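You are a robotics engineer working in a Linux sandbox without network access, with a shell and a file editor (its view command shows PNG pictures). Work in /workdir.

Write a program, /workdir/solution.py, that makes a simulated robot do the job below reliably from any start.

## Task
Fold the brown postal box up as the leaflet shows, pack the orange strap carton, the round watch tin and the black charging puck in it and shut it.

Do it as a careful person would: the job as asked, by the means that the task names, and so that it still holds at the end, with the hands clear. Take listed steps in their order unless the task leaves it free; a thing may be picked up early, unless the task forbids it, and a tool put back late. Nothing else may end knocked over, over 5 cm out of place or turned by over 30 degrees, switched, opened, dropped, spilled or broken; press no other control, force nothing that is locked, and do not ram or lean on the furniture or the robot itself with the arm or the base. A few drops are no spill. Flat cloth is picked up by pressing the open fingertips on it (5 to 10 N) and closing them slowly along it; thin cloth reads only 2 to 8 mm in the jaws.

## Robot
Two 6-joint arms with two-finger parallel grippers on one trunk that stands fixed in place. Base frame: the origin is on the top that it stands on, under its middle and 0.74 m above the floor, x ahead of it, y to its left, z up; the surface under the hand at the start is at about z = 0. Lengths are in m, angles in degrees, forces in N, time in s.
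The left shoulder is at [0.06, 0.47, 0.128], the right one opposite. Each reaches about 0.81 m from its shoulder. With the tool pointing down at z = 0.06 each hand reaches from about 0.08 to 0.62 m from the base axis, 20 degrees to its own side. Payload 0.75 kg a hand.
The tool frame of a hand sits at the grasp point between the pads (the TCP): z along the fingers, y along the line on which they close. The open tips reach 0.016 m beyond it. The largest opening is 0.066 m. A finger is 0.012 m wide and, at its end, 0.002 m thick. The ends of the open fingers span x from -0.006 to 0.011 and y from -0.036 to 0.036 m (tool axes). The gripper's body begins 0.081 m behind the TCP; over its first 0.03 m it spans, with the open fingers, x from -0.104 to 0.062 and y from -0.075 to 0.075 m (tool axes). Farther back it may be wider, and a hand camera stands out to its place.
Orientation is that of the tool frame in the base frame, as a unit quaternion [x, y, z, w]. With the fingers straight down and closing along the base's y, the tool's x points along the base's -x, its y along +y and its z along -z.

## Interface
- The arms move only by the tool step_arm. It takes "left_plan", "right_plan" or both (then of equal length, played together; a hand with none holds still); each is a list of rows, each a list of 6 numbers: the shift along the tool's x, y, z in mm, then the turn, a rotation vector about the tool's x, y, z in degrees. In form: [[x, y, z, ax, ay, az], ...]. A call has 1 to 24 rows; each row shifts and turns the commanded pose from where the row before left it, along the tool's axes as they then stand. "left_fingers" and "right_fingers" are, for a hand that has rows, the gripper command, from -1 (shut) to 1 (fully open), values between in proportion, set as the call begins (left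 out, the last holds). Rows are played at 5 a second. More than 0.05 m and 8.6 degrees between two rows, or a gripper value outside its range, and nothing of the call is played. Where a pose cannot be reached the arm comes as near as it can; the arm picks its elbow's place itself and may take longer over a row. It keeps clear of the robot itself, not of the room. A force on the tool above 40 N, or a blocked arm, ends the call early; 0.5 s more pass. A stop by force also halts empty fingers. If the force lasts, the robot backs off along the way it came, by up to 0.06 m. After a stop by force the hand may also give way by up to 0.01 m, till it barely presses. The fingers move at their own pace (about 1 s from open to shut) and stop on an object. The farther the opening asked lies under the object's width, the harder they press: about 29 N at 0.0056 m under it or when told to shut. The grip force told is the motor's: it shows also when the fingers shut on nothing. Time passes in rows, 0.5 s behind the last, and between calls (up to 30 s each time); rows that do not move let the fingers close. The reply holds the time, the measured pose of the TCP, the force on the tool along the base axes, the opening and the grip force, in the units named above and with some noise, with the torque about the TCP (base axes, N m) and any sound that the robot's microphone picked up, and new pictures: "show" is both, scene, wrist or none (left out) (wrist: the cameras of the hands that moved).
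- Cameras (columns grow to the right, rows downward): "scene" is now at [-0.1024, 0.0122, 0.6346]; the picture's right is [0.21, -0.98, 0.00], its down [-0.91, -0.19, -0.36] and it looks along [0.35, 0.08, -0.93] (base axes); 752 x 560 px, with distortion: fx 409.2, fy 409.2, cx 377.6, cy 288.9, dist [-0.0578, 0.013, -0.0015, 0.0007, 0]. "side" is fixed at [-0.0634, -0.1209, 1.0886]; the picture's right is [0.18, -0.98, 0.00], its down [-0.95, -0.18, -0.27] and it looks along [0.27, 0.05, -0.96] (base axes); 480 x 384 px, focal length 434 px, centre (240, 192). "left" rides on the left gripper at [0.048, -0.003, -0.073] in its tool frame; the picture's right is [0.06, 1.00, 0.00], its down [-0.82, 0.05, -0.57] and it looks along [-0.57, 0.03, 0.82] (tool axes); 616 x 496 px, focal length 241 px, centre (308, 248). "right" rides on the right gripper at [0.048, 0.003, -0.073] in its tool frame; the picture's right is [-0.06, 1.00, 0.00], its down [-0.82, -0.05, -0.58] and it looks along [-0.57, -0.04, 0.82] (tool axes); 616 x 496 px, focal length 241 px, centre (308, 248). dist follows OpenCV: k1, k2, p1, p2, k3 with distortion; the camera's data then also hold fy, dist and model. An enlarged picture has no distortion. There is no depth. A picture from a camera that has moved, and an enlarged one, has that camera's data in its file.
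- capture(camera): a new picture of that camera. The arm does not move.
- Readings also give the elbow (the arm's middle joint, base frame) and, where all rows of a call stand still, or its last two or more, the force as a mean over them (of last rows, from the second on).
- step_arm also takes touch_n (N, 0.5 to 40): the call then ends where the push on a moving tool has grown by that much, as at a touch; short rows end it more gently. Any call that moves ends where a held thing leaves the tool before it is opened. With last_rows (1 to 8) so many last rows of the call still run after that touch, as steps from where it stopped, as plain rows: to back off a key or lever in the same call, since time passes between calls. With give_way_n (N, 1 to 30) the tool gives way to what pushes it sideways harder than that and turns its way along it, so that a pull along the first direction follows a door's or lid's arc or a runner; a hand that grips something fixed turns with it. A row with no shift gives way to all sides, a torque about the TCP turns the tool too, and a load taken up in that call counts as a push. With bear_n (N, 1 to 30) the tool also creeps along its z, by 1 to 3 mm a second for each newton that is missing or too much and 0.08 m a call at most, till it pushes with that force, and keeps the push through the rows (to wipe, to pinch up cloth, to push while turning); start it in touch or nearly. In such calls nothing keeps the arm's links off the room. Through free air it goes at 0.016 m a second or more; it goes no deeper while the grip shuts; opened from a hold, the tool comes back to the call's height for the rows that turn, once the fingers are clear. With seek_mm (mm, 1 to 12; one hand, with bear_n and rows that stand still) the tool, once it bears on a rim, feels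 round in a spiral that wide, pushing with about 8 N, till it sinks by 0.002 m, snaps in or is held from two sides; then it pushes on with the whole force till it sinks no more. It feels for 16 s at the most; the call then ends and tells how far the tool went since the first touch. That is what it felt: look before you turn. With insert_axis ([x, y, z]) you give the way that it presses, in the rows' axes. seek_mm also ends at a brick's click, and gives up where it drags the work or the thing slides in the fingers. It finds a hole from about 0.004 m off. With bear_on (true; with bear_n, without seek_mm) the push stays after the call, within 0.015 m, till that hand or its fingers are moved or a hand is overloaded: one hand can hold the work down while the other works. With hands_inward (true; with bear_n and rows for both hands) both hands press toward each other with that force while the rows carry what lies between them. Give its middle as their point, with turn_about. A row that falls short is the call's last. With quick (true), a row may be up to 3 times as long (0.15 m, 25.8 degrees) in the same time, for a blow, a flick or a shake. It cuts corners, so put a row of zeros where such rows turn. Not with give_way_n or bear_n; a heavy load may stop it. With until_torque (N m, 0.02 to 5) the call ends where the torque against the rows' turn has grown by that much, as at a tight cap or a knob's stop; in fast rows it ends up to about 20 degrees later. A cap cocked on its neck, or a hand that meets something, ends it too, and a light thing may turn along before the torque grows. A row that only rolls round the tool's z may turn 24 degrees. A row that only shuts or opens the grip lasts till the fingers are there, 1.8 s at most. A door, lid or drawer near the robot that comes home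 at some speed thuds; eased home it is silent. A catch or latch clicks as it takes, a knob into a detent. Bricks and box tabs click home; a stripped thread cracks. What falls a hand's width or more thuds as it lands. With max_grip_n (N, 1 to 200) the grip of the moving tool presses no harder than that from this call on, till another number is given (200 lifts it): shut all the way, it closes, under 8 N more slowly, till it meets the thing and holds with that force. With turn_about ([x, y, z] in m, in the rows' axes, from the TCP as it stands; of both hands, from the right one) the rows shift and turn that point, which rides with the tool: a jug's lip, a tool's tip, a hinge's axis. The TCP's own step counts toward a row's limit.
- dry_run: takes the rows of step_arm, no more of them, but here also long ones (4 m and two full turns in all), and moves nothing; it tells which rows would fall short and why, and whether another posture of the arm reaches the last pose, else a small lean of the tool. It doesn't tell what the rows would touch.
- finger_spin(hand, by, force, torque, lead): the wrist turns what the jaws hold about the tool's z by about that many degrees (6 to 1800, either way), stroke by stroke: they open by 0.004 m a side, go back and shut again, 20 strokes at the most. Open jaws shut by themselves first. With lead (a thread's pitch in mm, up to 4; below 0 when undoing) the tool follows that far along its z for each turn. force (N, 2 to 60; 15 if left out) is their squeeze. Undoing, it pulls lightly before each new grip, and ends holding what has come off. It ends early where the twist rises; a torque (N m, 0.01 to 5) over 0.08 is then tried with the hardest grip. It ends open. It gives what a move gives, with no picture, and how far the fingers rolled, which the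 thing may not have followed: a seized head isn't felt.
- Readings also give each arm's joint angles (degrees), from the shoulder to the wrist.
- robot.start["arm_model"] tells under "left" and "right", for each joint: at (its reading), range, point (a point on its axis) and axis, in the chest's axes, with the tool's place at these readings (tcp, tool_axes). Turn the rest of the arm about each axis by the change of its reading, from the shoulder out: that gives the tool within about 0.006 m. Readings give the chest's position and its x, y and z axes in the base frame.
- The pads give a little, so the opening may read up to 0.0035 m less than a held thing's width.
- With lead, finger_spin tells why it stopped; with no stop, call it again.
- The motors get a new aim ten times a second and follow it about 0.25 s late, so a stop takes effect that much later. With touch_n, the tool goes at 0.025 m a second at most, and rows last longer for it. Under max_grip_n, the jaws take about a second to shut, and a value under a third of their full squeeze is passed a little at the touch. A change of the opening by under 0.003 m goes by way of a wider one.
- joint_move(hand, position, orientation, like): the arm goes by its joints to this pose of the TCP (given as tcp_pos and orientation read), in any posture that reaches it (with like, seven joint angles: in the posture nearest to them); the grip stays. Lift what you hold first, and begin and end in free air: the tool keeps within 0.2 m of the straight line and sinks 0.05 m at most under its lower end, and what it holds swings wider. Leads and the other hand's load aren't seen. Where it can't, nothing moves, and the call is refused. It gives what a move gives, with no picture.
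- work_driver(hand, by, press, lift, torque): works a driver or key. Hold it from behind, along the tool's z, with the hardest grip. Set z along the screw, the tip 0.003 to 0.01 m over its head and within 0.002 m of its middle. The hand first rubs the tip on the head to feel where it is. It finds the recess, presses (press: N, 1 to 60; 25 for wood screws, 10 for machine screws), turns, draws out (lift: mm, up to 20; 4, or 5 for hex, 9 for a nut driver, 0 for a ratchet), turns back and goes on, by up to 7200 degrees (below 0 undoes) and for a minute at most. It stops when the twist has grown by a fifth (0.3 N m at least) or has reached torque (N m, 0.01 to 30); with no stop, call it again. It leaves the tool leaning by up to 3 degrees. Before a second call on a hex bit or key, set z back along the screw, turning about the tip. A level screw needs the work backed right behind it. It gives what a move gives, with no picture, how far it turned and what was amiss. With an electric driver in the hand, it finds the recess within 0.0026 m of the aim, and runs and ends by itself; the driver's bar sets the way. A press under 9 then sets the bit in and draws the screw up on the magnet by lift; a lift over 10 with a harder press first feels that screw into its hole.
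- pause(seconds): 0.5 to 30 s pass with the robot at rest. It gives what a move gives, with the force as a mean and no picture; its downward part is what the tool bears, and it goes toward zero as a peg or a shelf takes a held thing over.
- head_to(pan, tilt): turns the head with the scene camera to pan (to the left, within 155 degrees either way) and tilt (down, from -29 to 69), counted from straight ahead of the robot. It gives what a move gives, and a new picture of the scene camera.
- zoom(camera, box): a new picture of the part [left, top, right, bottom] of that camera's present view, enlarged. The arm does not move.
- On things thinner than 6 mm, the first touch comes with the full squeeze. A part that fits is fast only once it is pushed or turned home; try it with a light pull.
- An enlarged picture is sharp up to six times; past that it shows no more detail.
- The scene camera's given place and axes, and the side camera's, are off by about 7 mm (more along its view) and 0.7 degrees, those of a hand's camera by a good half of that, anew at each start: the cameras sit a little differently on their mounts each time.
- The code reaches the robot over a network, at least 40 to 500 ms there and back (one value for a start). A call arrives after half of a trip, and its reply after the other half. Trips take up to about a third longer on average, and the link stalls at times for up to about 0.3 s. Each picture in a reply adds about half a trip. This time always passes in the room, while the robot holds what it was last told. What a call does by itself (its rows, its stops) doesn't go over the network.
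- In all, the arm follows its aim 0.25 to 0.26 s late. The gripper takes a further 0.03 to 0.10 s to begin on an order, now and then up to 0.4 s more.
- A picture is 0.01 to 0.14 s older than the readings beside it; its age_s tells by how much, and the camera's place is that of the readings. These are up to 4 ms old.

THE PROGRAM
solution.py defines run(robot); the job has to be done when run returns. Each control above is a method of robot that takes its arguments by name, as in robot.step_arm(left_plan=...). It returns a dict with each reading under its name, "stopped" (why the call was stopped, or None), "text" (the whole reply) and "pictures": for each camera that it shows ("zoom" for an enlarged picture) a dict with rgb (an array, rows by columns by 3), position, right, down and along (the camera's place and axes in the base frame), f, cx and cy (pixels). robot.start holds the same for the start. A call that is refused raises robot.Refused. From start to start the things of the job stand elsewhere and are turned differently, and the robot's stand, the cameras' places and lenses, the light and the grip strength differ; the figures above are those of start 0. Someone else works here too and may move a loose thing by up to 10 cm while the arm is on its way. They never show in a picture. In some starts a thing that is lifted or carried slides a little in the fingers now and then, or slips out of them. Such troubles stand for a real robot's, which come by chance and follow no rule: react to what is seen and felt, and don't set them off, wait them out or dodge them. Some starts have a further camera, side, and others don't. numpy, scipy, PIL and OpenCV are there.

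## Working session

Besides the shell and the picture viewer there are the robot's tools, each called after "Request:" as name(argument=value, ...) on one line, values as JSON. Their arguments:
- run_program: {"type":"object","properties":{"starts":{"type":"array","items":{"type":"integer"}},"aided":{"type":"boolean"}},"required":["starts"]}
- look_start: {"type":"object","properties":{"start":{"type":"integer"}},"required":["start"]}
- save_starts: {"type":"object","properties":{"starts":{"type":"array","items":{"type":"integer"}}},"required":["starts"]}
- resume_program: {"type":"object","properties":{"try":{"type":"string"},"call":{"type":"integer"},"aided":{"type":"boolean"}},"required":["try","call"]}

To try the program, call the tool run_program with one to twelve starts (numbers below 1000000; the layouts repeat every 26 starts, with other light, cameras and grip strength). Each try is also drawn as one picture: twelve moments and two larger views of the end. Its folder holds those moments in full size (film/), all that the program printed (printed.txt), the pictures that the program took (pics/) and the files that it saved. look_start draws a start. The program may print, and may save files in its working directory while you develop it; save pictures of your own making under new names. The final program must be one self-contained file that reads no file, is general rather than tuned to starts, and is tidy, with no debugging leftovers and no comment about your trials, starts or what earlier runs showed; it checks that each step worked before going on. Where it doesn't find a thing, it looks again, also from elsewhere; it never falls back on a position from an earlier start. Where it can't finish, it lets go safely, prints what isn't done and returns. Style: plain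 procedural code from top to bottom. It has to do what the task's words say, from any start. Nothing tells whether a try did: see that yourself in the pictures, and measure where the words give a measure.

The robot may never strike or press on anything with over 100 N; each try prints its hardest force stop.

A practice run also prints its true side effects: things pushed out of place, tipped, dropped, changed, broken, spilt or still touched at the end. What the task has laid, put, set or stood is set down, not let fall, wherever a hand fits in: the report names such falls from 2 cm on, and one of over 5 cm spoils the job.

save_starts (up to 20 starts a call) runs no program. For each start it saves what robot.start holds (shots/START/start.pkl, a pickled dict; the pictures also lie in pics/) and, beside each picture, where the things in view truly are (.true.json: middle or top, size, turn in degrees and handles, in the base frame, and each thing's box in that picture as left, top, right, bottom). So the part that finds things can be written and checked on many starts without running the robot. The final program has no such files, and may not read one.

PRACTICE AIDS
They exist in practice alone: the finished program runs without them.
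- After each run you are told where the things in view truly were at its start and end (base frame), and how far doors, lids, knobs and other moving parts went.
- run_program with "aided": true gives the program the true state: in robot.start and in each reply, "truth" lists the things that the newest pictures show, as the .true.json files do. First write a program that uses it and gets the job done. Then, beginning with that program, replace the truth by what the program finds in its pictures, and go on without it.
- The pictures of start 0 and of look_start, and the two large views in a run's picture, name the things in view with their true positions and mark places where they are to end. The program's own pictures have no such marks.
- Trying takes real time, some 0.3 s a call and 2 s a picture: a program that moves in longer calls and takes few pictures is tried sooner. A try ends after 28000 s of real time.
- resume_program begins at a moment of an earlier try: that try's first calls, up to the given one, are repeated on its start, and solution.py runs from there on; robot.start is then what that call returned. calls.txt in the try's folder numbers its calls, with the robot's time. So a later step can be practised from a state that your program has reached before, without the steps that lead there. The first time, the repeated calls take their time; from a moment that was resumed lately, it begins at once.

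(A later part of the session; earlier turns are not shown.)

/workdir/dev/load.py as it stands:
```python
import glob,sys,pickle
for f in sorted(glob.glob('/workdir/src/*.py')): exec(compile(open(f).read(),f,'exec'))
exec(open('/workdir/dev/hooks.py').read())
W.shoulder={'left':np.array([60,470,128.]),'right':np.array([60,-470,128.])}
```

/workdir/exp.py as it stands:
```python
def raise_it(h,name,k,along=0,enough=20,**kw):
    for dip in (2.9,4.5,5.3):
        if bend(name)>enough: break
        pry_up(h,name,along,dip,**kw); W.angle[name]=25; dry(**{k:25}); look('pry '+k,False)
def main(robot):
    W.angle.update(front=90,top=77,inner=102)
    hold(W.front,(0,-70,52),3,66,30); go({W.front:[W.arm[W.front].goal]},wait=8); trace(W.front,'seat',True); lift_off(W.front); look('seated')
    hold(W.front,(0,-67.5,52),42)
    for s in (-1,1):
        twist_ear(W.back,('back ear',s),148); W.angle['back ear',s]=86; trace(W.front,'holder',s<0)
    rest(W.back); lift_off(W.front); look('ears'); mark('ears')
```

```bash
cd /workdir; cat src/30_box.py src/40_fold.py
```

```text
# ---------------------------------------------------------------- the box's model

def mirrored(half):
    return half + [(-x, y) for x, y in half[::-1]]


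def make_panels():
    """Each panel's parent, a point on its hinge, the way it extends from there, and its outline when flat."""
    panels = {
        'floor': (None, None, None, mirrored([(86.5, -71.5), (86.5, 71.5)])),
        'front': ('floor', (0, -71.5), -Y, mirrored([(87.8, -119.7), (87.8, -71.5)])),
        'top': ('front', (0, -119.7), -Y, mirrored([(84, -126.5), (84, -119.7)])),
        'inner': ('top', (0, -126.5), -Y, mirrored([(80.6, -172.3), (84, -126.5)])),
        'back': ('floor', (0, 71.5), Y, mirrored([(86.4, 71.5), (86.4, 119.5)])),
        'lid': ('back', (0, 119.5), Y, mirrored([(82, 119.5), (82, 252.6)])),
        'flap': ('lid', (0, 252.6), Y, mirrored([(77, 252.6), (65.1, 291.6)]))}
    for s in (-1, 1):
        for name, parent, hinge, way, outline in [
                ('side', 'floor', (86.5, 0), s * X, [(86.5, -68.3), (134.3, -68.3), (134.3, 68.3), (86.5, 68.3)]),
                ('front ear', ('side', s), (86.5, -68.3), -Y, [(89.7, -68.3)] + HALF_OUTLINE[1]),
                ('back ear', ('side', s), (86.5, 68.3), Y, HALF_OUTLINE[3] + [(89.7, 68.3)]),
                ('wing', 'lid', (81.7, 200), s * X, [(81.7, 126)] + HALF_OUTLINE[4][:8])]:
            panels[name, s] = (parent, (s * hinge[0], hinge[1]), way, [(s * x, y) for x, y in outline])
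    return panels


PANELS = make_panels()


def flat_hinge(name):
    """A frame on the hinge of the flat panel: the panel lies along -x and folds up about y."""
    _, (x, y), way, _ = PANELS[name]
    return pose([x, y, THICK / 2], np.stack([-way, np.cross(way, Z), Z], 1))


def folded(name, angles):
    """What takes a panel's points from their flat places to their folded ones, in the box frame."""
    if name == 'floor':
        return np.eye(4)
    hinge = flat_hinge(name)
    return folded(PANELS[name][0], angles) @ hinge @ pose([0, 0, 0], Ry(angles[name])) @ inv(hinge)


def hinge_frame(name):
    """The hinge's frame as it now stands in the base frame, fixed to the panel's parent."""
    return W.box @ folded(PANELS[name][0], W.angle) @ flat_hinge(name)


def width_of(name):
    """From a panel's hinge to its free edge; the wall top counts as one with the inner wall."""
    outline = np.array([[x, y, 0] for x, y in PANELS['inner' if name == 'top' else name][3]])
    return -apply(inv(flat_hinge(name)), outline)[:, 0].min()

# ---------------------------------------------------------------- folding

HOLD = 23  # N with which one hand keeps the box in place


def away(hand):
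    """The azimuth in the box frame along which this hand reaches in: the front hand toward the lid."""
    return 90 if hand == W.front else -90


def rest(*hands, rise=60):
    """Take the hands straight up, and then out of the head camera's way."""
    go({hand: [shifted(hand, [0, 0, rise]), home(hand)] for hand in hands}, speed=30, spin=8)
    for hand in hands:
        resync(hand)


def slide_box(x, y, swing, front_spot):
    """Press the fingertips of both hands on the card, and slide it to that place in front of the robot."""
    target = flat_pose(x, y * W.side, 90 + W.side * (90 + swing))
    for _ in range(3):
        spots = {W.front: np.array([0, front_spot, THICK]), W.back: np.array([0, 150, THICK])}
        if max(np.linalg.norm(apply(target, p) - apply(W.box, p)) for p in spots.values()) < 9:
            return

        def finger(hand, frame, height=0, force=(0, 0, 0)):
            return at(spots[hand] + Z * height, aim(away(hand), 18), CORNER, force, frame)
        go({hand: [finger(hand, W.box, 110), finger(hand, W.box, 12)] for hand in HANDS}, speed=30,
           grip={hand: 50 for hand in HANDS})
        go({hand: [finger(hand, W.box), finger(hand, W.box, 0, -18 * Z)] for hand in HANDS}, speed=5)
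        spots = {hand: spots[hand] + miss(hand) * [1, 1, 0] for hand in HANDS}
        pull = {hand: 6 * unit(spots[hand] - apply(inv(target) @ W.box, spots[hand])) for hand in HANDS}
        W.box = target
        for _ in range(3):
            go({hand: [finger(hand, target, 0, pull[hand] - 18 * Z)] for hand in HANDS}, speed=7, spin=2)
            lag = {hand: miss(hand) * [-1, -1, 0] for hand in HANDS}
            if max(map(np.linalg.norm, lag.values())) < 3:
                break
            pull = {hand: np.clip(pull[hand] + .35 * lag[hand], -11, 11) for hand in HANDS}
        go({hand: [finger(hand, target, 0, -18 * Z), finger(hand, target, 6)] for hand in HANDS}, speed=7)
        rest(*HANDS)
        look()


def bend(name):
    """How far a panel stands up from the table, while its parent lies there."""
    return W.angle[name] + (W.angle['inner'] if name == 'top' else 0)


def jaws(hand, name, along=0):
    """Waypoint makers for jaws that close across a low hinge, leaning over its parent panel by the given angle."""
    frame = W.box @ flat_hinge(name)
    sign = np.sign(frame[:3, 1] @ (frame[:3, 3] - W.shoulder[hand] + [60, 0, 0]))

    def by_tip(x, z, lean, width, force=(0, 0, 0)):
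        """By the tip on the parent's side; with a negative width, by the other."""
        return at([x, along, z], Ry(lean) @ aim(90 * sign, 0), TIP - Y * sign * width / 2, force, frame)

    def by_middle(radius, lean, aside=0, force=(0, 0, 0)):
        return at(Ry(lean) @ [aside, along, radius], Ry(lean) @ aim(90 * sign, 25), TIP, force, frame)
    return by_tip, by_middle


def pry_up(hand, name, along, dip, most=50, inside=6.5):
    """One fingertip presses on the card beside the hinge; the other grips the low panel's edge and lifts it."""
    tip, _ = jaws(hand, name, along)
    span, top = width_of(name) * cos_sin(bend(name))[0] + inside, THICK / 2
    wide, press = min(span + 10, OPEN), -28 * Z
    go({hand: [tip(inside, 100, -2, wide), tip(inside, 10, -2, wide)]}, speed=30, grip={hand: wide})
    settle(hand, within=1.5)
    go({hand: [tip(inside, top, -2, wide), tip(inside, top, -2, wide, press)]}, speed=3)
    go({hand: [tip(inside, top, -2, span, press)]}, speed=1.5, grip={hand: span - 24}, wait=2, max_grip_n=7)
    if bend(name) < 3:
        go({hand: [tip(inside, top, -dip, span, press + 5 * X)]}, spin=1)
    for lean, squeeze, push, wait in (15, 13, 5, 0), (26, 9, 6, 5), (36, 6, 7, 0), (most, 4, 7, 18):
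        go({hand: [tip(inside, top, lean, opening(hand), press + push * X)]}, spin=2, max_grip_n=squeeze, wait=wait)
        st(hand, name, 'lean')
        if opening(hand) < span - 16:
            break
    wide = min(opening(hand) + 7, OPEN)
    go({hand: [tip(inside, top, lean, opening(hand), press / 2 + 4 * X)]})
    go({hand: [tip(inside + 1, top + 5, lean, wide)]}, speed=3, grip={hand: wide})
    go({hand: [tip(inside + 3, 35, lean, OPEN)]}, speed=10, grip={hand: OPEN}, max_grip_n=200)
    rest(hand)


def crease(hand, name, angle, along=0):
    """Take a raised panel flat between the jaws, bend it far over, and hold it there while the crease sets."""
    _, middle = jaws(hand, name, along)
    width, now = width_of(name), bend(name)
    lean = max(now - 90, -20)
    c, s = cos_sin(90 + lean - now)
    outer, inner = -width * s - 8, -15 * s / c + 10
    aside, press = (outer + inner) / 2, -6 * Z
    go({hand: [middle(90, lean, aside), middle(45, lean, aside)]}, speed=30, grip={hand: inner - outer})
    settle(hand, within=2)
    go({hand: [middle(15, lean, aside)]}, speed=8)
    st(hand, name, 'astride')
    go({hand: [middle(17, lean, 0, press)]}, speed=4, grip={hand: 0}, wait=3)
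    st(hand, name, 'shut')
    go({hand: [middle(19, a, 0, press) for a in np.linspace(lean, angle - 90, 8)]}, speed=7, spin=5, wait=25)
    st(hand, name, 'over')
    back = min(-5, .645 * (angle - 10) - 90)
    go({hand: [middle(19, a, 0, -3 * Z) for a in np.linspace(angle - 90, back, 6)]}, speed=7, spin=5)
    go({hand: [middle(21, back)]}, grip={hand: 24}, wait=2)
    rest(hand)


def hold(hand, spot, tilt, width=44, press=HOLD):
    """Press the open fingertips on the card, so that the box stays where it is."""
    def finger(height, force=(0, 0, 0)):
        return at(spot + height * Z, aim(away(hand), tilt), CORNER, force)
    go({hand: [finger(110), finger(12)]}, speed=30, grip={hand: width})
    if spot[2] > THICK:
        settle(hand)
    go({hand: [finger(0), finger(0, -press * Z)]}, speed=5)


def work_against(hand, holder, goal, extra, **options):
    """Go to the waypoint with an extra push, which the holding hand bears; returns the push that would have got there."""
    goal.force = goal.force + extra
    held = shifted(holder, [0, 0, 0])
    held.force = -.6 * goal.force * [1, 1, 0] - HOLD * Z
    go({hand: [goal], holder: [held]}, **options)
    T, points, axes = chain(hand, W.arm[hand].q)
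    levers = np.cross(axes, apply(T, goal.point) - points)
    extra = extra - .6 * np.linalg.solve(levers.T / STIFFNESS @ levers / 1000, W.box[:3, :3] @ miss(hand))
    return np.clip(extra, -8, 8)


def twist_ear(hand, name, angle):
    """Take an ear by its top edge, turn it about its hinge with the wrist, and hold it there while the crease sets."""
    frame = hinge_frame(name)
    up = np.sign(frame[2, 1])
    R = Rx(90 * up) @ Rz(180) @ Ry(-15)

    def astride(a, height=24):
        return at(Ry(a) @ [-31 - .27 * (height - 24), up * height, 0], Ry(a) @ R, frame=frame)
    now = W.angle[name]
    go({hand: [astride(now, 130), astride(now, 62)]}, speed=30, spin=8, grip={hand: 34})
    settle(hand, within=2)
    go({hand: [astride(now)]}, speed=12)
    set_grip(hand, 0)
    go({hand: [astride(a) for a in np.linspace(now, angle, 10)]}, spin=8, wait=22)
    trace(hand, 'ear')
    go({hand: [astride(a) for a in np.linspace(angle, 88, 5)]}, spin=8)
    set_grip(hand, 24)
    go({hand: [astride(88, 100)]})


def squeeze(hand, goal, width, **options):
    """Move while the jaws close on card that gives way, which the robot may take for a lost grip."""
    for _ in range(3):
        try:
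            return go({hand: [goal]}, grip={hand: width}, **options)
        except Stopped as stop:
            print(stop)
            if 'held thing' not in str(stop):
                raise


def on_front(wall, top=0, inner=0, radius=0):
    """A point on the inner wall's outer face, by the three creases' angles, in the frame of the front wall's hinge."""
    return (Ry(wall) @ (Ry(top) @ (Ry(inner) @ [-radius, 0, -2] - 6.8 * X) - 48.2 * X))[::2]


def lift_off(hand):
    """Ease a hand's push first, so that it leaves the card where it is."""
    go({hand: [shifted(hand, [0, 0, 0]), shifted(hand, [0, 0, 6])]}, speed=3)
    rest(hand)


def raise_front():
    """The shut fingertips wedge under the raised inner wall and stand the front wall up against the ears."""
    hand, holder = W.front, W.back
    tip, _ = jaws(hand, 'front')
    bent = bend('top')
    x, z = on_front(0, 0, bent, width_of('inner'))
    go({hand: [tip(x - 14, 100, -45, 0), tip(x - 14, z, -45, 0)]}, speed=30, grip={hand: 0})
    settle(hand, within=1.5)
    hold(holder, (0, 45, THICK), 35)
    go({hand: [tip(x - 2, 12, -45, 0)]}, speed=4)
    extra = np.zeros(3)
    for x in -74, -66, -59:
        extra = work_against(hand, holder, tip(x, 12, -45, 0, 5 * X), extra, speed=4)
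    for wall, wait in (20, 0), (35, 0), (50, 0), (65, 0), (77, 0), (86, 12):
        goal = tip(*on_front(wall, 0, bent, 3), -45, 0, Ry(wall + 15) @ Z * 6)
        extra = work_against(hand, holder, goal, extra * .7, speed=6, wait=wait)
    go({hand: [tip(*on_front(wall, 0, bent, 3), -45, 0) for wall in (75, 60, 45)] + [tip(-75, 60, -45, 0)]}, speed=8)
    lift_off(holder)
    rest(hand)
    W.angle['front'] = 43


def curl_top():
    """The jaws clamp the inner wall and its crease straight, and turn it far over about the front wall's top."""
    hand = W.front
    tip, _ = jaws(hand, 'front')

    def clamp(wall, lean, aside=0, back=-4, press=0):
        x, _, z = Ry(lean) @ [aside, 0, back] - Ry(wall) @ X * 48.2
        return tip(x, z, lean, 0, -press * Z)
    wall = W.angle['front']
    lean = max(wall - 90, -44)
    go({hand: [tip(-100, 140, lean + 10, 0), clamp(wall, lean + 10, 14, 70)]}, speed=25, grip={hand: 46})
    settle(hand, within=1.5)
    go({hand: [clamp(wall, lean + 10, 14)]}, speed=12)
    trace(hand, 'astride', True)
    go({hand: [clamp(wall, lean)]}, speed=4, grip={hand: 0}, wait=3)
    trace(hand, 'clamped', True)
    for wall, lean, back, press in (42, -26, -3, 7), (33, -8, -1, 9), (22, 10, 1, 9), (10, 25, 3, 10), (1, 37, 4, 14):
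        go({hand: [clamp(wall, lean, 0, back, press)]}, spin=4, wait=20 * (wall == 1))
        trace(hand, 'lean%d' % lean, lean == 37)
    go({hand: [clamp(4, 0, 0, 3, 3)]}, spin=5)
    set_grip(hand, 30)
    go({hand: [clamp(4, -5, 0, 70)]}, speed=12)
    rest(hand)
    W.angle.update(front=12, top=59, inner=22)


def roll_in():
    """One finger stands the front wall up, the other turns the inner wall over the ears; both squeeze it till its tabs click."""
    hand, holder = W.front, W.back
    tip, _ = jaws(hand, 'front')
    go({hand: [tip(-80, 100, -45, -OPEN), tip(-72, 14, -45, -OPEN)]}, speed=30, grip={hand: OPEN})
    settle(hand, within=1.5)
    hold(holder, (0, 50, THICK), 38)
    go({hand: [tip(-58, 3, -45, -OPEN), tip(-46, 3, -45, -OPEN)]}, speed=4)
    extra = np.zeros(3)
    for wall in 8, 22, 38, 54, 68, 80, 88:
        x, _, z = Ry(wall) @ [-37, 0, -1.5]
        extra = work_against(hand, holder, tip(x, z, -45, -OPEN, Ry(max(wall, 45)) @ Z * 6), extra * .7, speed=4)
        trace(hand, 'F%d %s' % (wall, extra), wall == 88)
    for lean, width in (-32, 54), (-20, 46), (-9, 42):
        extra = work_against(hand, holder, tip(-2.5, 36, lean, -width, 4 * X - 4 * Z), extra * .7, spin=4, grip={hand: width})
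        trace(hand, 'lean%d %s' % (lean, extra), lean == -9)
    lift_off(holder)
    for x, z, width in (36, 27, 39), (30, 20, 30), (22, 14, 21), (15, 11, 13):
        squeeze(hand, tip(x, z, 0, width + 1, -10 * Z), width, speed=4, wait=3)
        trace(hand, 'w%d' % (width), width < 22)
    squeeze(hand, tip(8.3, 8, 0, 10, -6 * Z), 0, wait=20)
    trace(hand, 'squeeze', True)
    go({hand: [tip(8.3, 10, 0, 10)]}, grip={hand: 56}, wait=4)
    trace(hand, 'open', True)
    rest(hand)
```

Request:
resume_program(try="042_start0", call=351, aided=true)

```text
start 0: the program ran to its end; ended at 638 s after 54 calls; force stops 0; side effects: none; picture: runs/043_start0/film.png
truly, at the start (base frame, m): brown postal box middle [0.195, -0.045, 0.002], turned 164.0 degrees; orange strap carton middle [0.11, 0.253, 0.013], turned 111.0 degrees; brown postal box inside top [0.195, -0.047, 0.003], turned 164.0 degrees; round watch tin middle [0.038, 0.229, 0.014], turned 108.0 degrees; black charging puck middle [0.179, 0.275, 0.013], turned 108.0 degrees; brown postal box left lid wing middle [0.239, -0.254, 0.002], turned to 0.0 degrees (shut 90.0, open 0.0); goods tray middle [0.11, 0.253, 0.006], turned 108.0 degrees; brown postal box lid flap middle [0.12, -0.307, 0.002], turned to 0.0 degrees (shut 90.0, open 0.0); brown postal box left back ear middle [0.275, -0.167, 0.002], turned to 0.0 degrees (shut 90.0, open 0.0); brown postal box inner wall middle [0.236, 0.099, 0.002], turned to 0.0 degrees (shut 90.0, open 0.0); brown postal box lid middle [0.144, -0.224, 0.002], turned to 0.0 degrees (shut 90.0, open 0.0); brown postal box wall top middle [0.229, 0.073, 0.002], turned to -0.0 degrees (shut 90.0, open 0.0); brown postal box front wall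 middle [0.221, 0.047, 0.002], turned to -0.0 degrees (shut 90.0, open 0.0); brown postal box left front ear middle [0.328, 0.018, 0.002], turned to -0.0 degrees (shut 90.0, open 0.0); brown postal box right front ear middle [0.116, 0.079, 0.002], turned to -0.0 degrees (shut 90.0, open 0.0); postal box leaflet middle [0.464, -0.016, 0.133], turned -83.0 degrees
truly, at the end (base frame, m): brown postal box middle [0.186, -0.103, 0.002], turned 178.0 degrees; orange strap carton middle [0.11, 0.253, 0.013], turned 111.0 degrees; brown postal box inside top [0.186, -0.105, 0.003], turned 178.0 degrees; round watch tin middle [0.038, 0.229, 0.014], turned 108.0 degrees; black charging puck middle [0.179, 0.275, 0.013], turned 108.0 degrees; brown postal box lid flap middle [0.175, -0.375, 0.002], turned to 0.4 degrees (shut 90.0, open 0.0); brown postal box left lid wing middle [0.278, -0.296, 0.002], turned to 0.7 degrees (shut 90.0, open 0.0); brown postal box lid middle [0.178, -0.289, 0.002], turned to -0.0 degrees (shut 90.0, open 0.0); goods tray middle [0.11, 0.253, 0.006], turned 108.0 degrees; brown postal box right lid wing middle [0.078, -0.288, 0.002], turned to 0.4 degrees (shut 90.0, open 0.0); brown postal box left back ear middle [0.243, -0.176, 0.026], turned to 85.6 degrees (shut 90.0, open 0.0); brown postal box back wall middle [0.182, -0.199, 0.002], turned to -0.0 degrees (shut 90.0, open 0.0); brown postal box right back ear middle [0.124, -0.171, 0.025], turned to 86.3 degrees (shut 90.0, open 0.0); brown postal box left side middle [0.273, -0.107, 0.026], turned to 89.8 degrees (shut 90.0, open 0.0); brown postal box right side middle [0.1, -0.1, 0.026], turned to 90.3 degrees (shut 90.0, open 0.0); brown postal box wall top middle [0.189, -0.035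, 0.05], turned to 88.7 degrees (shut 90.0, open 0.0)
truly, parts that move: brown postal box left lid wing turns from 90 (shut) to 0 (open) degrees: 0 at the start, 0 to 0.8 on the way, 0.7 at the end; brown postal box lid flap turns from 90 (shut) to 0 (open) degrees: 0 at the start, 0 to 0.5 on the way, 0.4 at the end; brown postal box left back ear turns from 90 (shut) to 0 (open) degrees: 0 at the start, -1.9 to 146.9 on the way, 85.6 at the end; brown postal box inner wall turns from 90 (shut) to 0 (open) degrees: 0 at the start, 0 to 108.3 on the way, 90.4 at the end; brown postal box lid turns from 90 (shut) to 0 (open) degrees: 0 at the start, -0.1 to 0.1 on the way, -0 at the end; brown postal box wall top turns from 90 (shut) to 0 (open) degrees: -0 at the start, -0 to 93.4 on the way, 88.7 at the end; brown postal box front wall turns from 90 (shut) to 0 (open) degrees: -0 at the start, -0 to 91.1 on the way, 89.4 at the end; brown postal box left front ear turns from 90 (shut) to 0 (open) degrees: -0 at the start, -0 to 100 on the way, 89.6 at the end
   SOUND ['heard: click, click']
  seat miss [ 0.8  0.  -0.9] w 66 dbox 0,0,-0 L=89 R=89 Lf=90 Rf=90 Rb=-1 F=90 T=88 I=91
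LOOK seated 563.6 box 182,-102,178 moved 0,0,-0 L=89 R=89 T=88 
  ear miss [ 2.5 -1.3 -2. ] w 2 dbox 1,0,-0 TILT 1 z0.003 L=89 R=89 Lf=90 Rf=90 Lb=147 F=89 T=89 I=91
  holder miss [-0.6 -1.9 -0.6] w 44 dbox 1,0,-0 TILT 1 z0.003 L=90 R=89 Lf=90 Rf=90 Lb=86 F=89 T=89 I=90
  ear miss [ 0.5 -1.4 -1.5] w 2 dbox 1,-1,-0 TILT 1 z0.003 L=90 R=89 Lf=90 Rf=90 Lb=86 Rb=148 F=89 T=89 I=90
  holder miss [-0.3 -2.  -0.6] w 44 dbox 1,-1,-0 TILT 1 z0.003 L=90 R=90 Lf=90 Rf=90 Lb=86 Rb=86 F=89 T=89 I=90
LOOK ears 635.6 box 181,-101,178 moved 1,-1,-0 L=90 R=90 Lb=86 Rb=86 T=89 
== mark ears call 405 t 637.7
```

```bash
cd /workdir; cat dev/hooks.py; cat dev/dry.py; cat build.py; ls runs/043_start0
```

```text
# ======== dev hooks
import pickle, time, base64, zlib, traceback
np.set_printoptions(precision=1, suppress=True, linewidth=190)
DEV=SimpleNamespace(fake=False,trace=True,n=0,pics=[],log=[],shots=[])
class Proxy:
    def __init__(s,r): s._r=r
    def __getattr__(s,k):
        v=getattr(s._r,k)
        if k in ('start','Refused'): return v
        def f(**kw):
            DEV.n+=1; r=v(**kw)
            if k in ('step_arm','pause') and hasattr(W,'arm'): DEV.log.append(dict(n=DEV.n,r={a:b for a,b in r.items() if a not in ('pictures','truth')},arm={h:dict(cmd=a.command.copy(),q=a.q.copy(),way=a.way.copy(),bias=a.bias.copy(),offset=a.offset,goal=a.goal) for h,a in W.arm.items()}))
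            if 'text' in r and any(w in r['text'] for w in ('click','thud','crack','sound')): print('   SOUND',[l for l in r['text'].split('\n') if any(w in l for w in ('click','thud','crack','sound'))])
            return r
        return f
SHORT={'left side':'L','right side':'R','left front ear':'Lf','right front ear':'Rf','left back ear':'Lb','right back ear':'Rb','front wall':'F','wall top':'T','inner wall':'I','back wall':'B','lid':'lid','lid flap':'flap','left lid wing':'Lw','right lid wing':'Rw'}
def truth(r,setB=False):
    if 'truth' not in r: return ''
    t={x['name']:x for x in r['truth']}; b=t.get('brown postal box'); s=''
    if b:
        B=flat_pose(b['centre'][0]*1000,b['centre'][1]*1000,b['yaw'])
        if not hasattr(W,'gauge'): W.gauge=W.box@inv(B)
        B=W.gauge@B; D=inv(W.box)@B
        if setB: W.box=B
        s='dbox %.0f,%.0f,%.0f%s '%(D[0,3],D[1,3],yaw_of(D),' TILT %s z%s'%(b['tilt'],b['centre'][2]) if b['tilt'] else '')
    return s+' '.join('%s=%.0f'%(v,t['brown postal box '+k]['now']) for k,v in SHORT.items() if 'brown postal box '+k in t and abs(t['brown postal box '+k]['now'])>.9)
def keep(im,tag):
    im=im[:,:,::-1].copy(); cv2.putText(im,tag,(10,30),0,1,(0,0,255),2); DEV.pics.append(im)
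def peek(tag='',c=(0,0,20),w=110,setB=False,show=True):
    if DEV.fake: return
    u,v=pixels(W.scene,apply(inv(W.head)@W.box,c)); w=w*W.scene['f']/400
    z=W.robot.zoom(camera='scene',box=[int(u-w),int(v-w*.75),int(u+w),int(v+w*.75)])
    print('   #',tag,truth(z,setB))
    DEV.shots.append(dict(tag=tag,p=z['pictures']['zoom'],cam=W.head,truth=z.get('truth'),box=W.box,reply={k:v for k,v in W.reply.items() if k!='pictures'},tools={h:true_pose(h) for h in HANDS}))
    if show: keep(z['pictures']['zoom']['rgb'],tag)
    return z
def tr(tag='',setB=False): peek(tag,setB=setB,show=False)
def hpeek(h,tag='',box=None):
    if DEV.fake: return
    z=W.robot.zoom(camera=h,box=box) if box else W.robot.capture(camera=h)
    p=z['pictures']['zoom' if box else h]; print('   #',tag,truth(z)); keep(p['rgb'],tag)
    DEV.shots.append(dict(tag=tag,p=p,cam=true_pose(h)@W.arm[h].mount,truth=z.get('truth'),box=W.box,tools={h:true_pose(h) for h in HANDS},reply={k:v for k,v in W.reply.items() if k!='pictures'}))
def tell(h,tag=''):
    g=W.arm[h].goal; T=true_pose(h)
    print(tag,h[0],W.reply['time'],'want',apply(inv(W.box)@g.T,g.point),'miss',miss(h),W.box[:3,:3].T@rotvec(T[:3,:3]@g.T[:3,:3].T),'F',W.box[:3,:3].T@W.reply[h+'_wrist_force'],'w %.1f g %.1f'%(opening(h),W.reply[h+'_finger_force']))
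NAMES={'left side':('side',-1),'right side':('side',1),'left front ear':('front ear',-1),'right front ear':('front ear',1),'left back ear':('back ear',-1),'right back ear':('back ear',1),'front wall':'front','wall top':'top','inner wall':'inner','back wall':'back','lid':'lid','lid flap':'flap','left lid wing':('wing',-1),'right lid wing':('wing',1)}
def angs(a): return ' '.join('%s=%.0f'%(SHORT[k],a[v]) for k,v in NAMES.items() if abs(a.get(v,0))>1.5)
def get_truth(show=None):
    """merged truth from a few zooms"""
    t={}; first=None
    for c,w in (((0,50,20),250),((0,-100,20),60),((0,210,40),70),((0,60,20),70),((60,-80,20),35),((-60,-80,20),35),((0,-120,30),30)):
        u,v=pixels(W.scene,apply(inv(W.head)@W.box,c)); w=w*W.scene['f']/400
        z=W.robot.zoom(camera='scene',box=[int(max(0,u-w)),int(max(0,v-w*.75)),int(min(752,u+w)),int(min(560,v+w*.75))])
        first=first or z
        t.update({x['name']:x for x in z.get('truth',[])})
        if all('brown postal box '+k in t for k in NAMES) and 'brown postal box' in t: break
    a={v:t['brown postal box '+k]['now'] for k,v in NAMES.items() if 'brown postal box '+k in t}
    b=t.get('brown postal box'); B=None
    if b:
        B=flat_pose(b['centre'][0]*1000,b['centre'][1]*1000,b['yaw'])
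        if not hasattr(W,'gauge'): W.gauge=W.box@inv(B)
        B=W.gauge@B
    return B,a,t,first
def tlook(tag='',show=True):
    if DEV.fake: return
    B,a,t,z=get_truth(); D=inv(W.box)@B
    DEV.shots.append(dict(tag=tag,p=z['pictures']['zoom'],cam=W.head,tbox=B,tang=dict(a),box=W.box,ang=dict(W.angle),tools={h:true_pose(h) for h in HANDS},truth=t))
    W.box=B; W.angle.update(a); b=t['brown postal box']
    print('LOOK',tag,W.reply['time'],'box %.0f,%.0f,%.0f moved %.0f,%.0f,%.0f'%(*B[:2,3],yaw_of(B)%360,*D[:2,3],yaw_of(D)),angs(a),'TILT %s'%b['tilt'] if b['tilt'] else '')
    if show: keep(z['pictures']['zoom']['rgb'],tag)
look=tlook
def trace(h,tag,show=False):
    if DEV.fake or not DEV.trace: return
    z=W.robot.capture(camera=h)
    print(' ',tag,'miss',miss(h),'w %.0f'%opening(h),truth(z))
    if show: keep(z['pictures'][h]['rgb'],tag)
def sheet(name='sheet.jpg',cols=3,w=520):
    a=[cv2.resize(x,(w,w*3//4),interpolation=cv2.INTER_AREA) for x in DEV.pics]
    while len(a)%cols: a.append(a[0]*0)
    if a: cv2.imwrite(name,np.vstack([np.hstack(a[i:i+cols]) for i in range(0,len(a),cols)]))
def mark(name):
    if DEV.fake: return
    W.reply=W.robot.pause(seconds=.5)
    d={k:v for k,v in vars(W).items() if k not in ('robot','reply')}
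    if 'scene' in d: d['scene']=dict(d['scene'],rgb=np.zeros_like(d['scene']['rgb']))
    pickle.dump((DEV.n,d),open(f'state_{name}.pkl','wb')); print('== mark',name,'call',DEV.n,'t',W.reply['time'])
def dev_run(robot,main):
    try:
        robot=Proxy(robot)
        if STATE:
            DEV.n,d=pickle.loads(zlib.decompress(base64.b64decode(STATE))); vars(W).update(d); W.robot=robot; W.reply=robot.start
        main(robot)
    except Exception: print(traceback.format_exc()[-900:])
    finally:
        sheet(); pickle.dump(DEV.shots,open('shots.pkl','wb')); pickle.dump(DEV.log,open('log.pkl','wb'))
        print('.\n'*0)

def dry(**k):
    if DEV.fake:
        for n,v in k.items(): W.angle[NAMES[{b:a for a,b in SHORT.items()}[n]]]=v
def st(h,name,tag):
    if DEV.fake or not DEV.trace: return 0
    z=W.robot.capture(camera=h); t={x['name']:x for x in z.get('truth',[])}; k='brown postal box '+{b:a for a,b in NAMES.items()}[name]
    a=t[k]['now'] if k in t else None
    F=W.box@flat_hinge(name); T=inv(F)@true_pose(h); w=opening(h); p=sorted([apply(T,(3.5,s*w/2,16)) for s in (-1,1)],key=lambda p:p[0])
    print('  ',tag,'a',a,'phi %.1f'%np.degrees(np.arctan2(-T[0,2],-T[2,2])),'Fz',W.reply[h+'_wrist_force'][2],'in',p[1],'out',p[0][::2],'w %.1f g %.1f'%(w,W.reply[h+'_finger_force']),' '.join(x for x in truth(z).split() if x[0] not in 'LR'))
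    return a
"""python3 dev/dry.py state.pkl : run exp.py's main with a fake robot; report limits and clearances per source line"""
exec(open('/workdir/dev/load.py').read())
import inspect
from scipy.spatial import cKDTree
DEV.fake=True
n,d=pickle.load(open(sys.argv[1],'rb')); vars(W).update(d)
for h in HANDS: W.arm[h].bias[:]=0
def boxpts(x,y,z,g=8):
    ax=[np.linspace(a,b,max(2,int((b-a)/g)+1)) for a,b in (x,y,z)]; P=np.stack(np.meshgrid(*ax,indexing='ij'),-1); m=np.ones(P.shape[:3],bool); m[1:-1,1:-1,1:-1]=False; return P[m]
FIX=np.vstack([boxpts((-35,35),(-55,55),(-111,-78)),boxpts((-35,35),(-42,42),(-200,-111)),boxpts((35,62),(-18,18),(-95,-65)),boxpts((-104,-61),(-21,21),(-125,-85)),boxpts((-61,-35),(-15,15),(-125,-100))])
def fingers(w):
    return np.vstack([boxpts((-1.6-.17*d,8.7+.17*d),sorted((s*w/2,s*(w/2+2+.4*d))),(16-d,16-d+.01),5) for d in np.arange(0,95,5) for s in (-1,1)])
WID={h:66 for h in HANDS}; LOG={}
def cloud(h):
    a=W.arm[h]; T,p,_=chain(h,a.q+a.offset); f=apply(T,fingers(WID[h])); b=apply(T,FIX)
    return f,b,p
def panel_pts():
    out=[]
    for k,(_,_,_,o) in PANELS.items():
        o=np.array(o); g=np.stack(np.meshgrid(np.arange(o[:,0].min(),o[:,0].max()+1,6),np.arange(o[:,1].min(),o[:,1].max()+1,6)),-1).reshape(-1,2)
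        g=np.array([p for p in g if cv2.pointPolygonTest(o.astype(np.float32),tuple(map(float,p)),True)>-1]); 
        out.append((k,np.c_[g,np.full(len(g),1.5)]))
    return out
PP=panel_pts()
_nr=next_row; CNT=[0]
def next_row(h,goal):
    q0=W.arm[h].q.copy(); r=_nr(h,goal); a=W.arm[h]; CNT[0]+=1
    fr=[f for f in inspect.stack(0)[1:12] if f.function not in ('go','<dictcomp>','<listcomp>','settle','<module>')]
    key=(h,' < '.join('%s:%d'%(f.function,f.lineno) for f in fr[:3]))
    f,b,p=cloud(h); o=[x for x in HANDS if x!=h][0]; f2,b2,p2=cloud(o); al=np.vstack([f,b])
    lo=np.array([-175,-104,2,-175,-105,-175]);hi=np.array([175,70,178,175,126,175])
    card=np.vstack([apply(W.box@folded(k,W.angle),g) for k,g in PP])
    v=dict(lim=np.minimum(a.q-lo,hi-a.q).min(),sing=abs(a.q[4]),jump=-abs(a.q-q0).max()/r[1],ik=-np.linalg.norm(forward(h,a.q+a.offset)[:3,3]-goal.T[:3,3]),table=b[:,2].min(),
      hands=cKDTree(np.vstack([f2,b2])).query(al[::2])[0].min(),leaf=((312+al[:,2]*.577-al[:,0])*.866)[abs(al[:,1])<330].min(initial=999),
      post=(np.hypot(al[:,0]+al[:,2]*.16,al[:,1])-35).min(),trunk=np.linalg.norm(al+goal.force*[2.5,2.5,1]-[0,0,57],axis=1).min()-65,tray=(al[:,2]-24)[al[:,1]>150].min(initial=999),card=cKDTree(card).query(b)[0].min(),base=min((np.hypot(*(al[al[:,2]<150][:,:2]-W.shoulder[x][:2]).T)-75).min(initial=999) for x in HANDS))
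    L=LOG.setdefault(key,dict(v))
    for k in v: L[k]=min(L[k],v[k])
    L['q']=a.q.copy()
    return r
class Fake:
    class Refused(Exception): pass
    t=0
    def rep(s):
        r={'stopped':None,'time':round(s.t,1),'text':''}
        for h in HANDS:
            q=W.arm[h].q; T=forward(h,q); sg=-1 if h=='left' else 1
            r.update({h+'_tcp_pos':T[:3,3]/1000,h+'_orientation':Rotation.from_matrix(T[:3,:3]).as_quat(),h+'_joint angles':[sg*q[0],q[1],0,q[2],sg*q[3],q[4],sg*q[5]],h+'_width':WID[h]/1000,h+'_wrist_force':np.zeros(3),h+'_finger_force':0})
        return r
    def step_arm(s,**k): s.t+=.8+.2*len(k.get('left_plan') or k['right_plan']); return s.rep()
    def joint_move(s,**k): s.t+=.8; return s.rep()
    def pause(s,seconds): s.t+=seconds; return s.rep()
_go=go
def go(paths,*a,grip=None,**k):
    for h,w in (grip or {}).items():
        if w>WID[h] or not k.get('max_grip_n',200)<100: WID[h]=w
        else: WID[h]=w+22
    return _go(paths,*a,grip=grip,**k)
W.robot=Fake(); W.reply=W.robot.rep()
exec(compile(open(sys.argv[2] if len(sys.argv)>2 else '/workdir/exp.py').read(),'exp','exec'))
try: main(W.robot)
except Exception: print(traceback.format_exc()[-700:])
TH=dict(lim=6,sing=12,jump=-14,ik=-.5,table=12,hands=18,leaf=10,post=6,card=8,base=25,trunk=8,tray=10)
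for (h,k),L in LOG.items():
    bad={a:round(float(L[a])) for a in TH if L[a]<TH[a]}
    if bad: print(h[0],k,bad,L['q'].round().astype(int).tolist())
print('time',W.robot.t)
"""build.py exp.py [state.pkl]  -> solution.py (dev);  build.py final -> clean"""
import sys,glob,base64,zlib,pickle
src=''.join(open(f).read() for f in sorted(glob.glob('src/*.py')))
if sys.argv[1]=='final': out=src.rstrip()+'\n'
else:
    st=''
    if len(sys.argv)>2:
        raw=open(sys.argv[2],'rb').read(); st=base64.b64encode(zlib.compress(raw)).decode(); print('resume call',pickle.loads(raw)[0])
    out=src+open('dev/hooks.py').read()+f'\nSTATE={st!r}\n'+open(sys.argv[1]).read()+'\ndef run(robot): dev_run(robot,main)\n'
compile(out,'s','exec'); open('solution.py','w').write(out)
calls.txt
film
film.png
log.pkl
pics
printed.txt
sheet.jpg
shots.pkl
solution.py
state_ears.pkl
```

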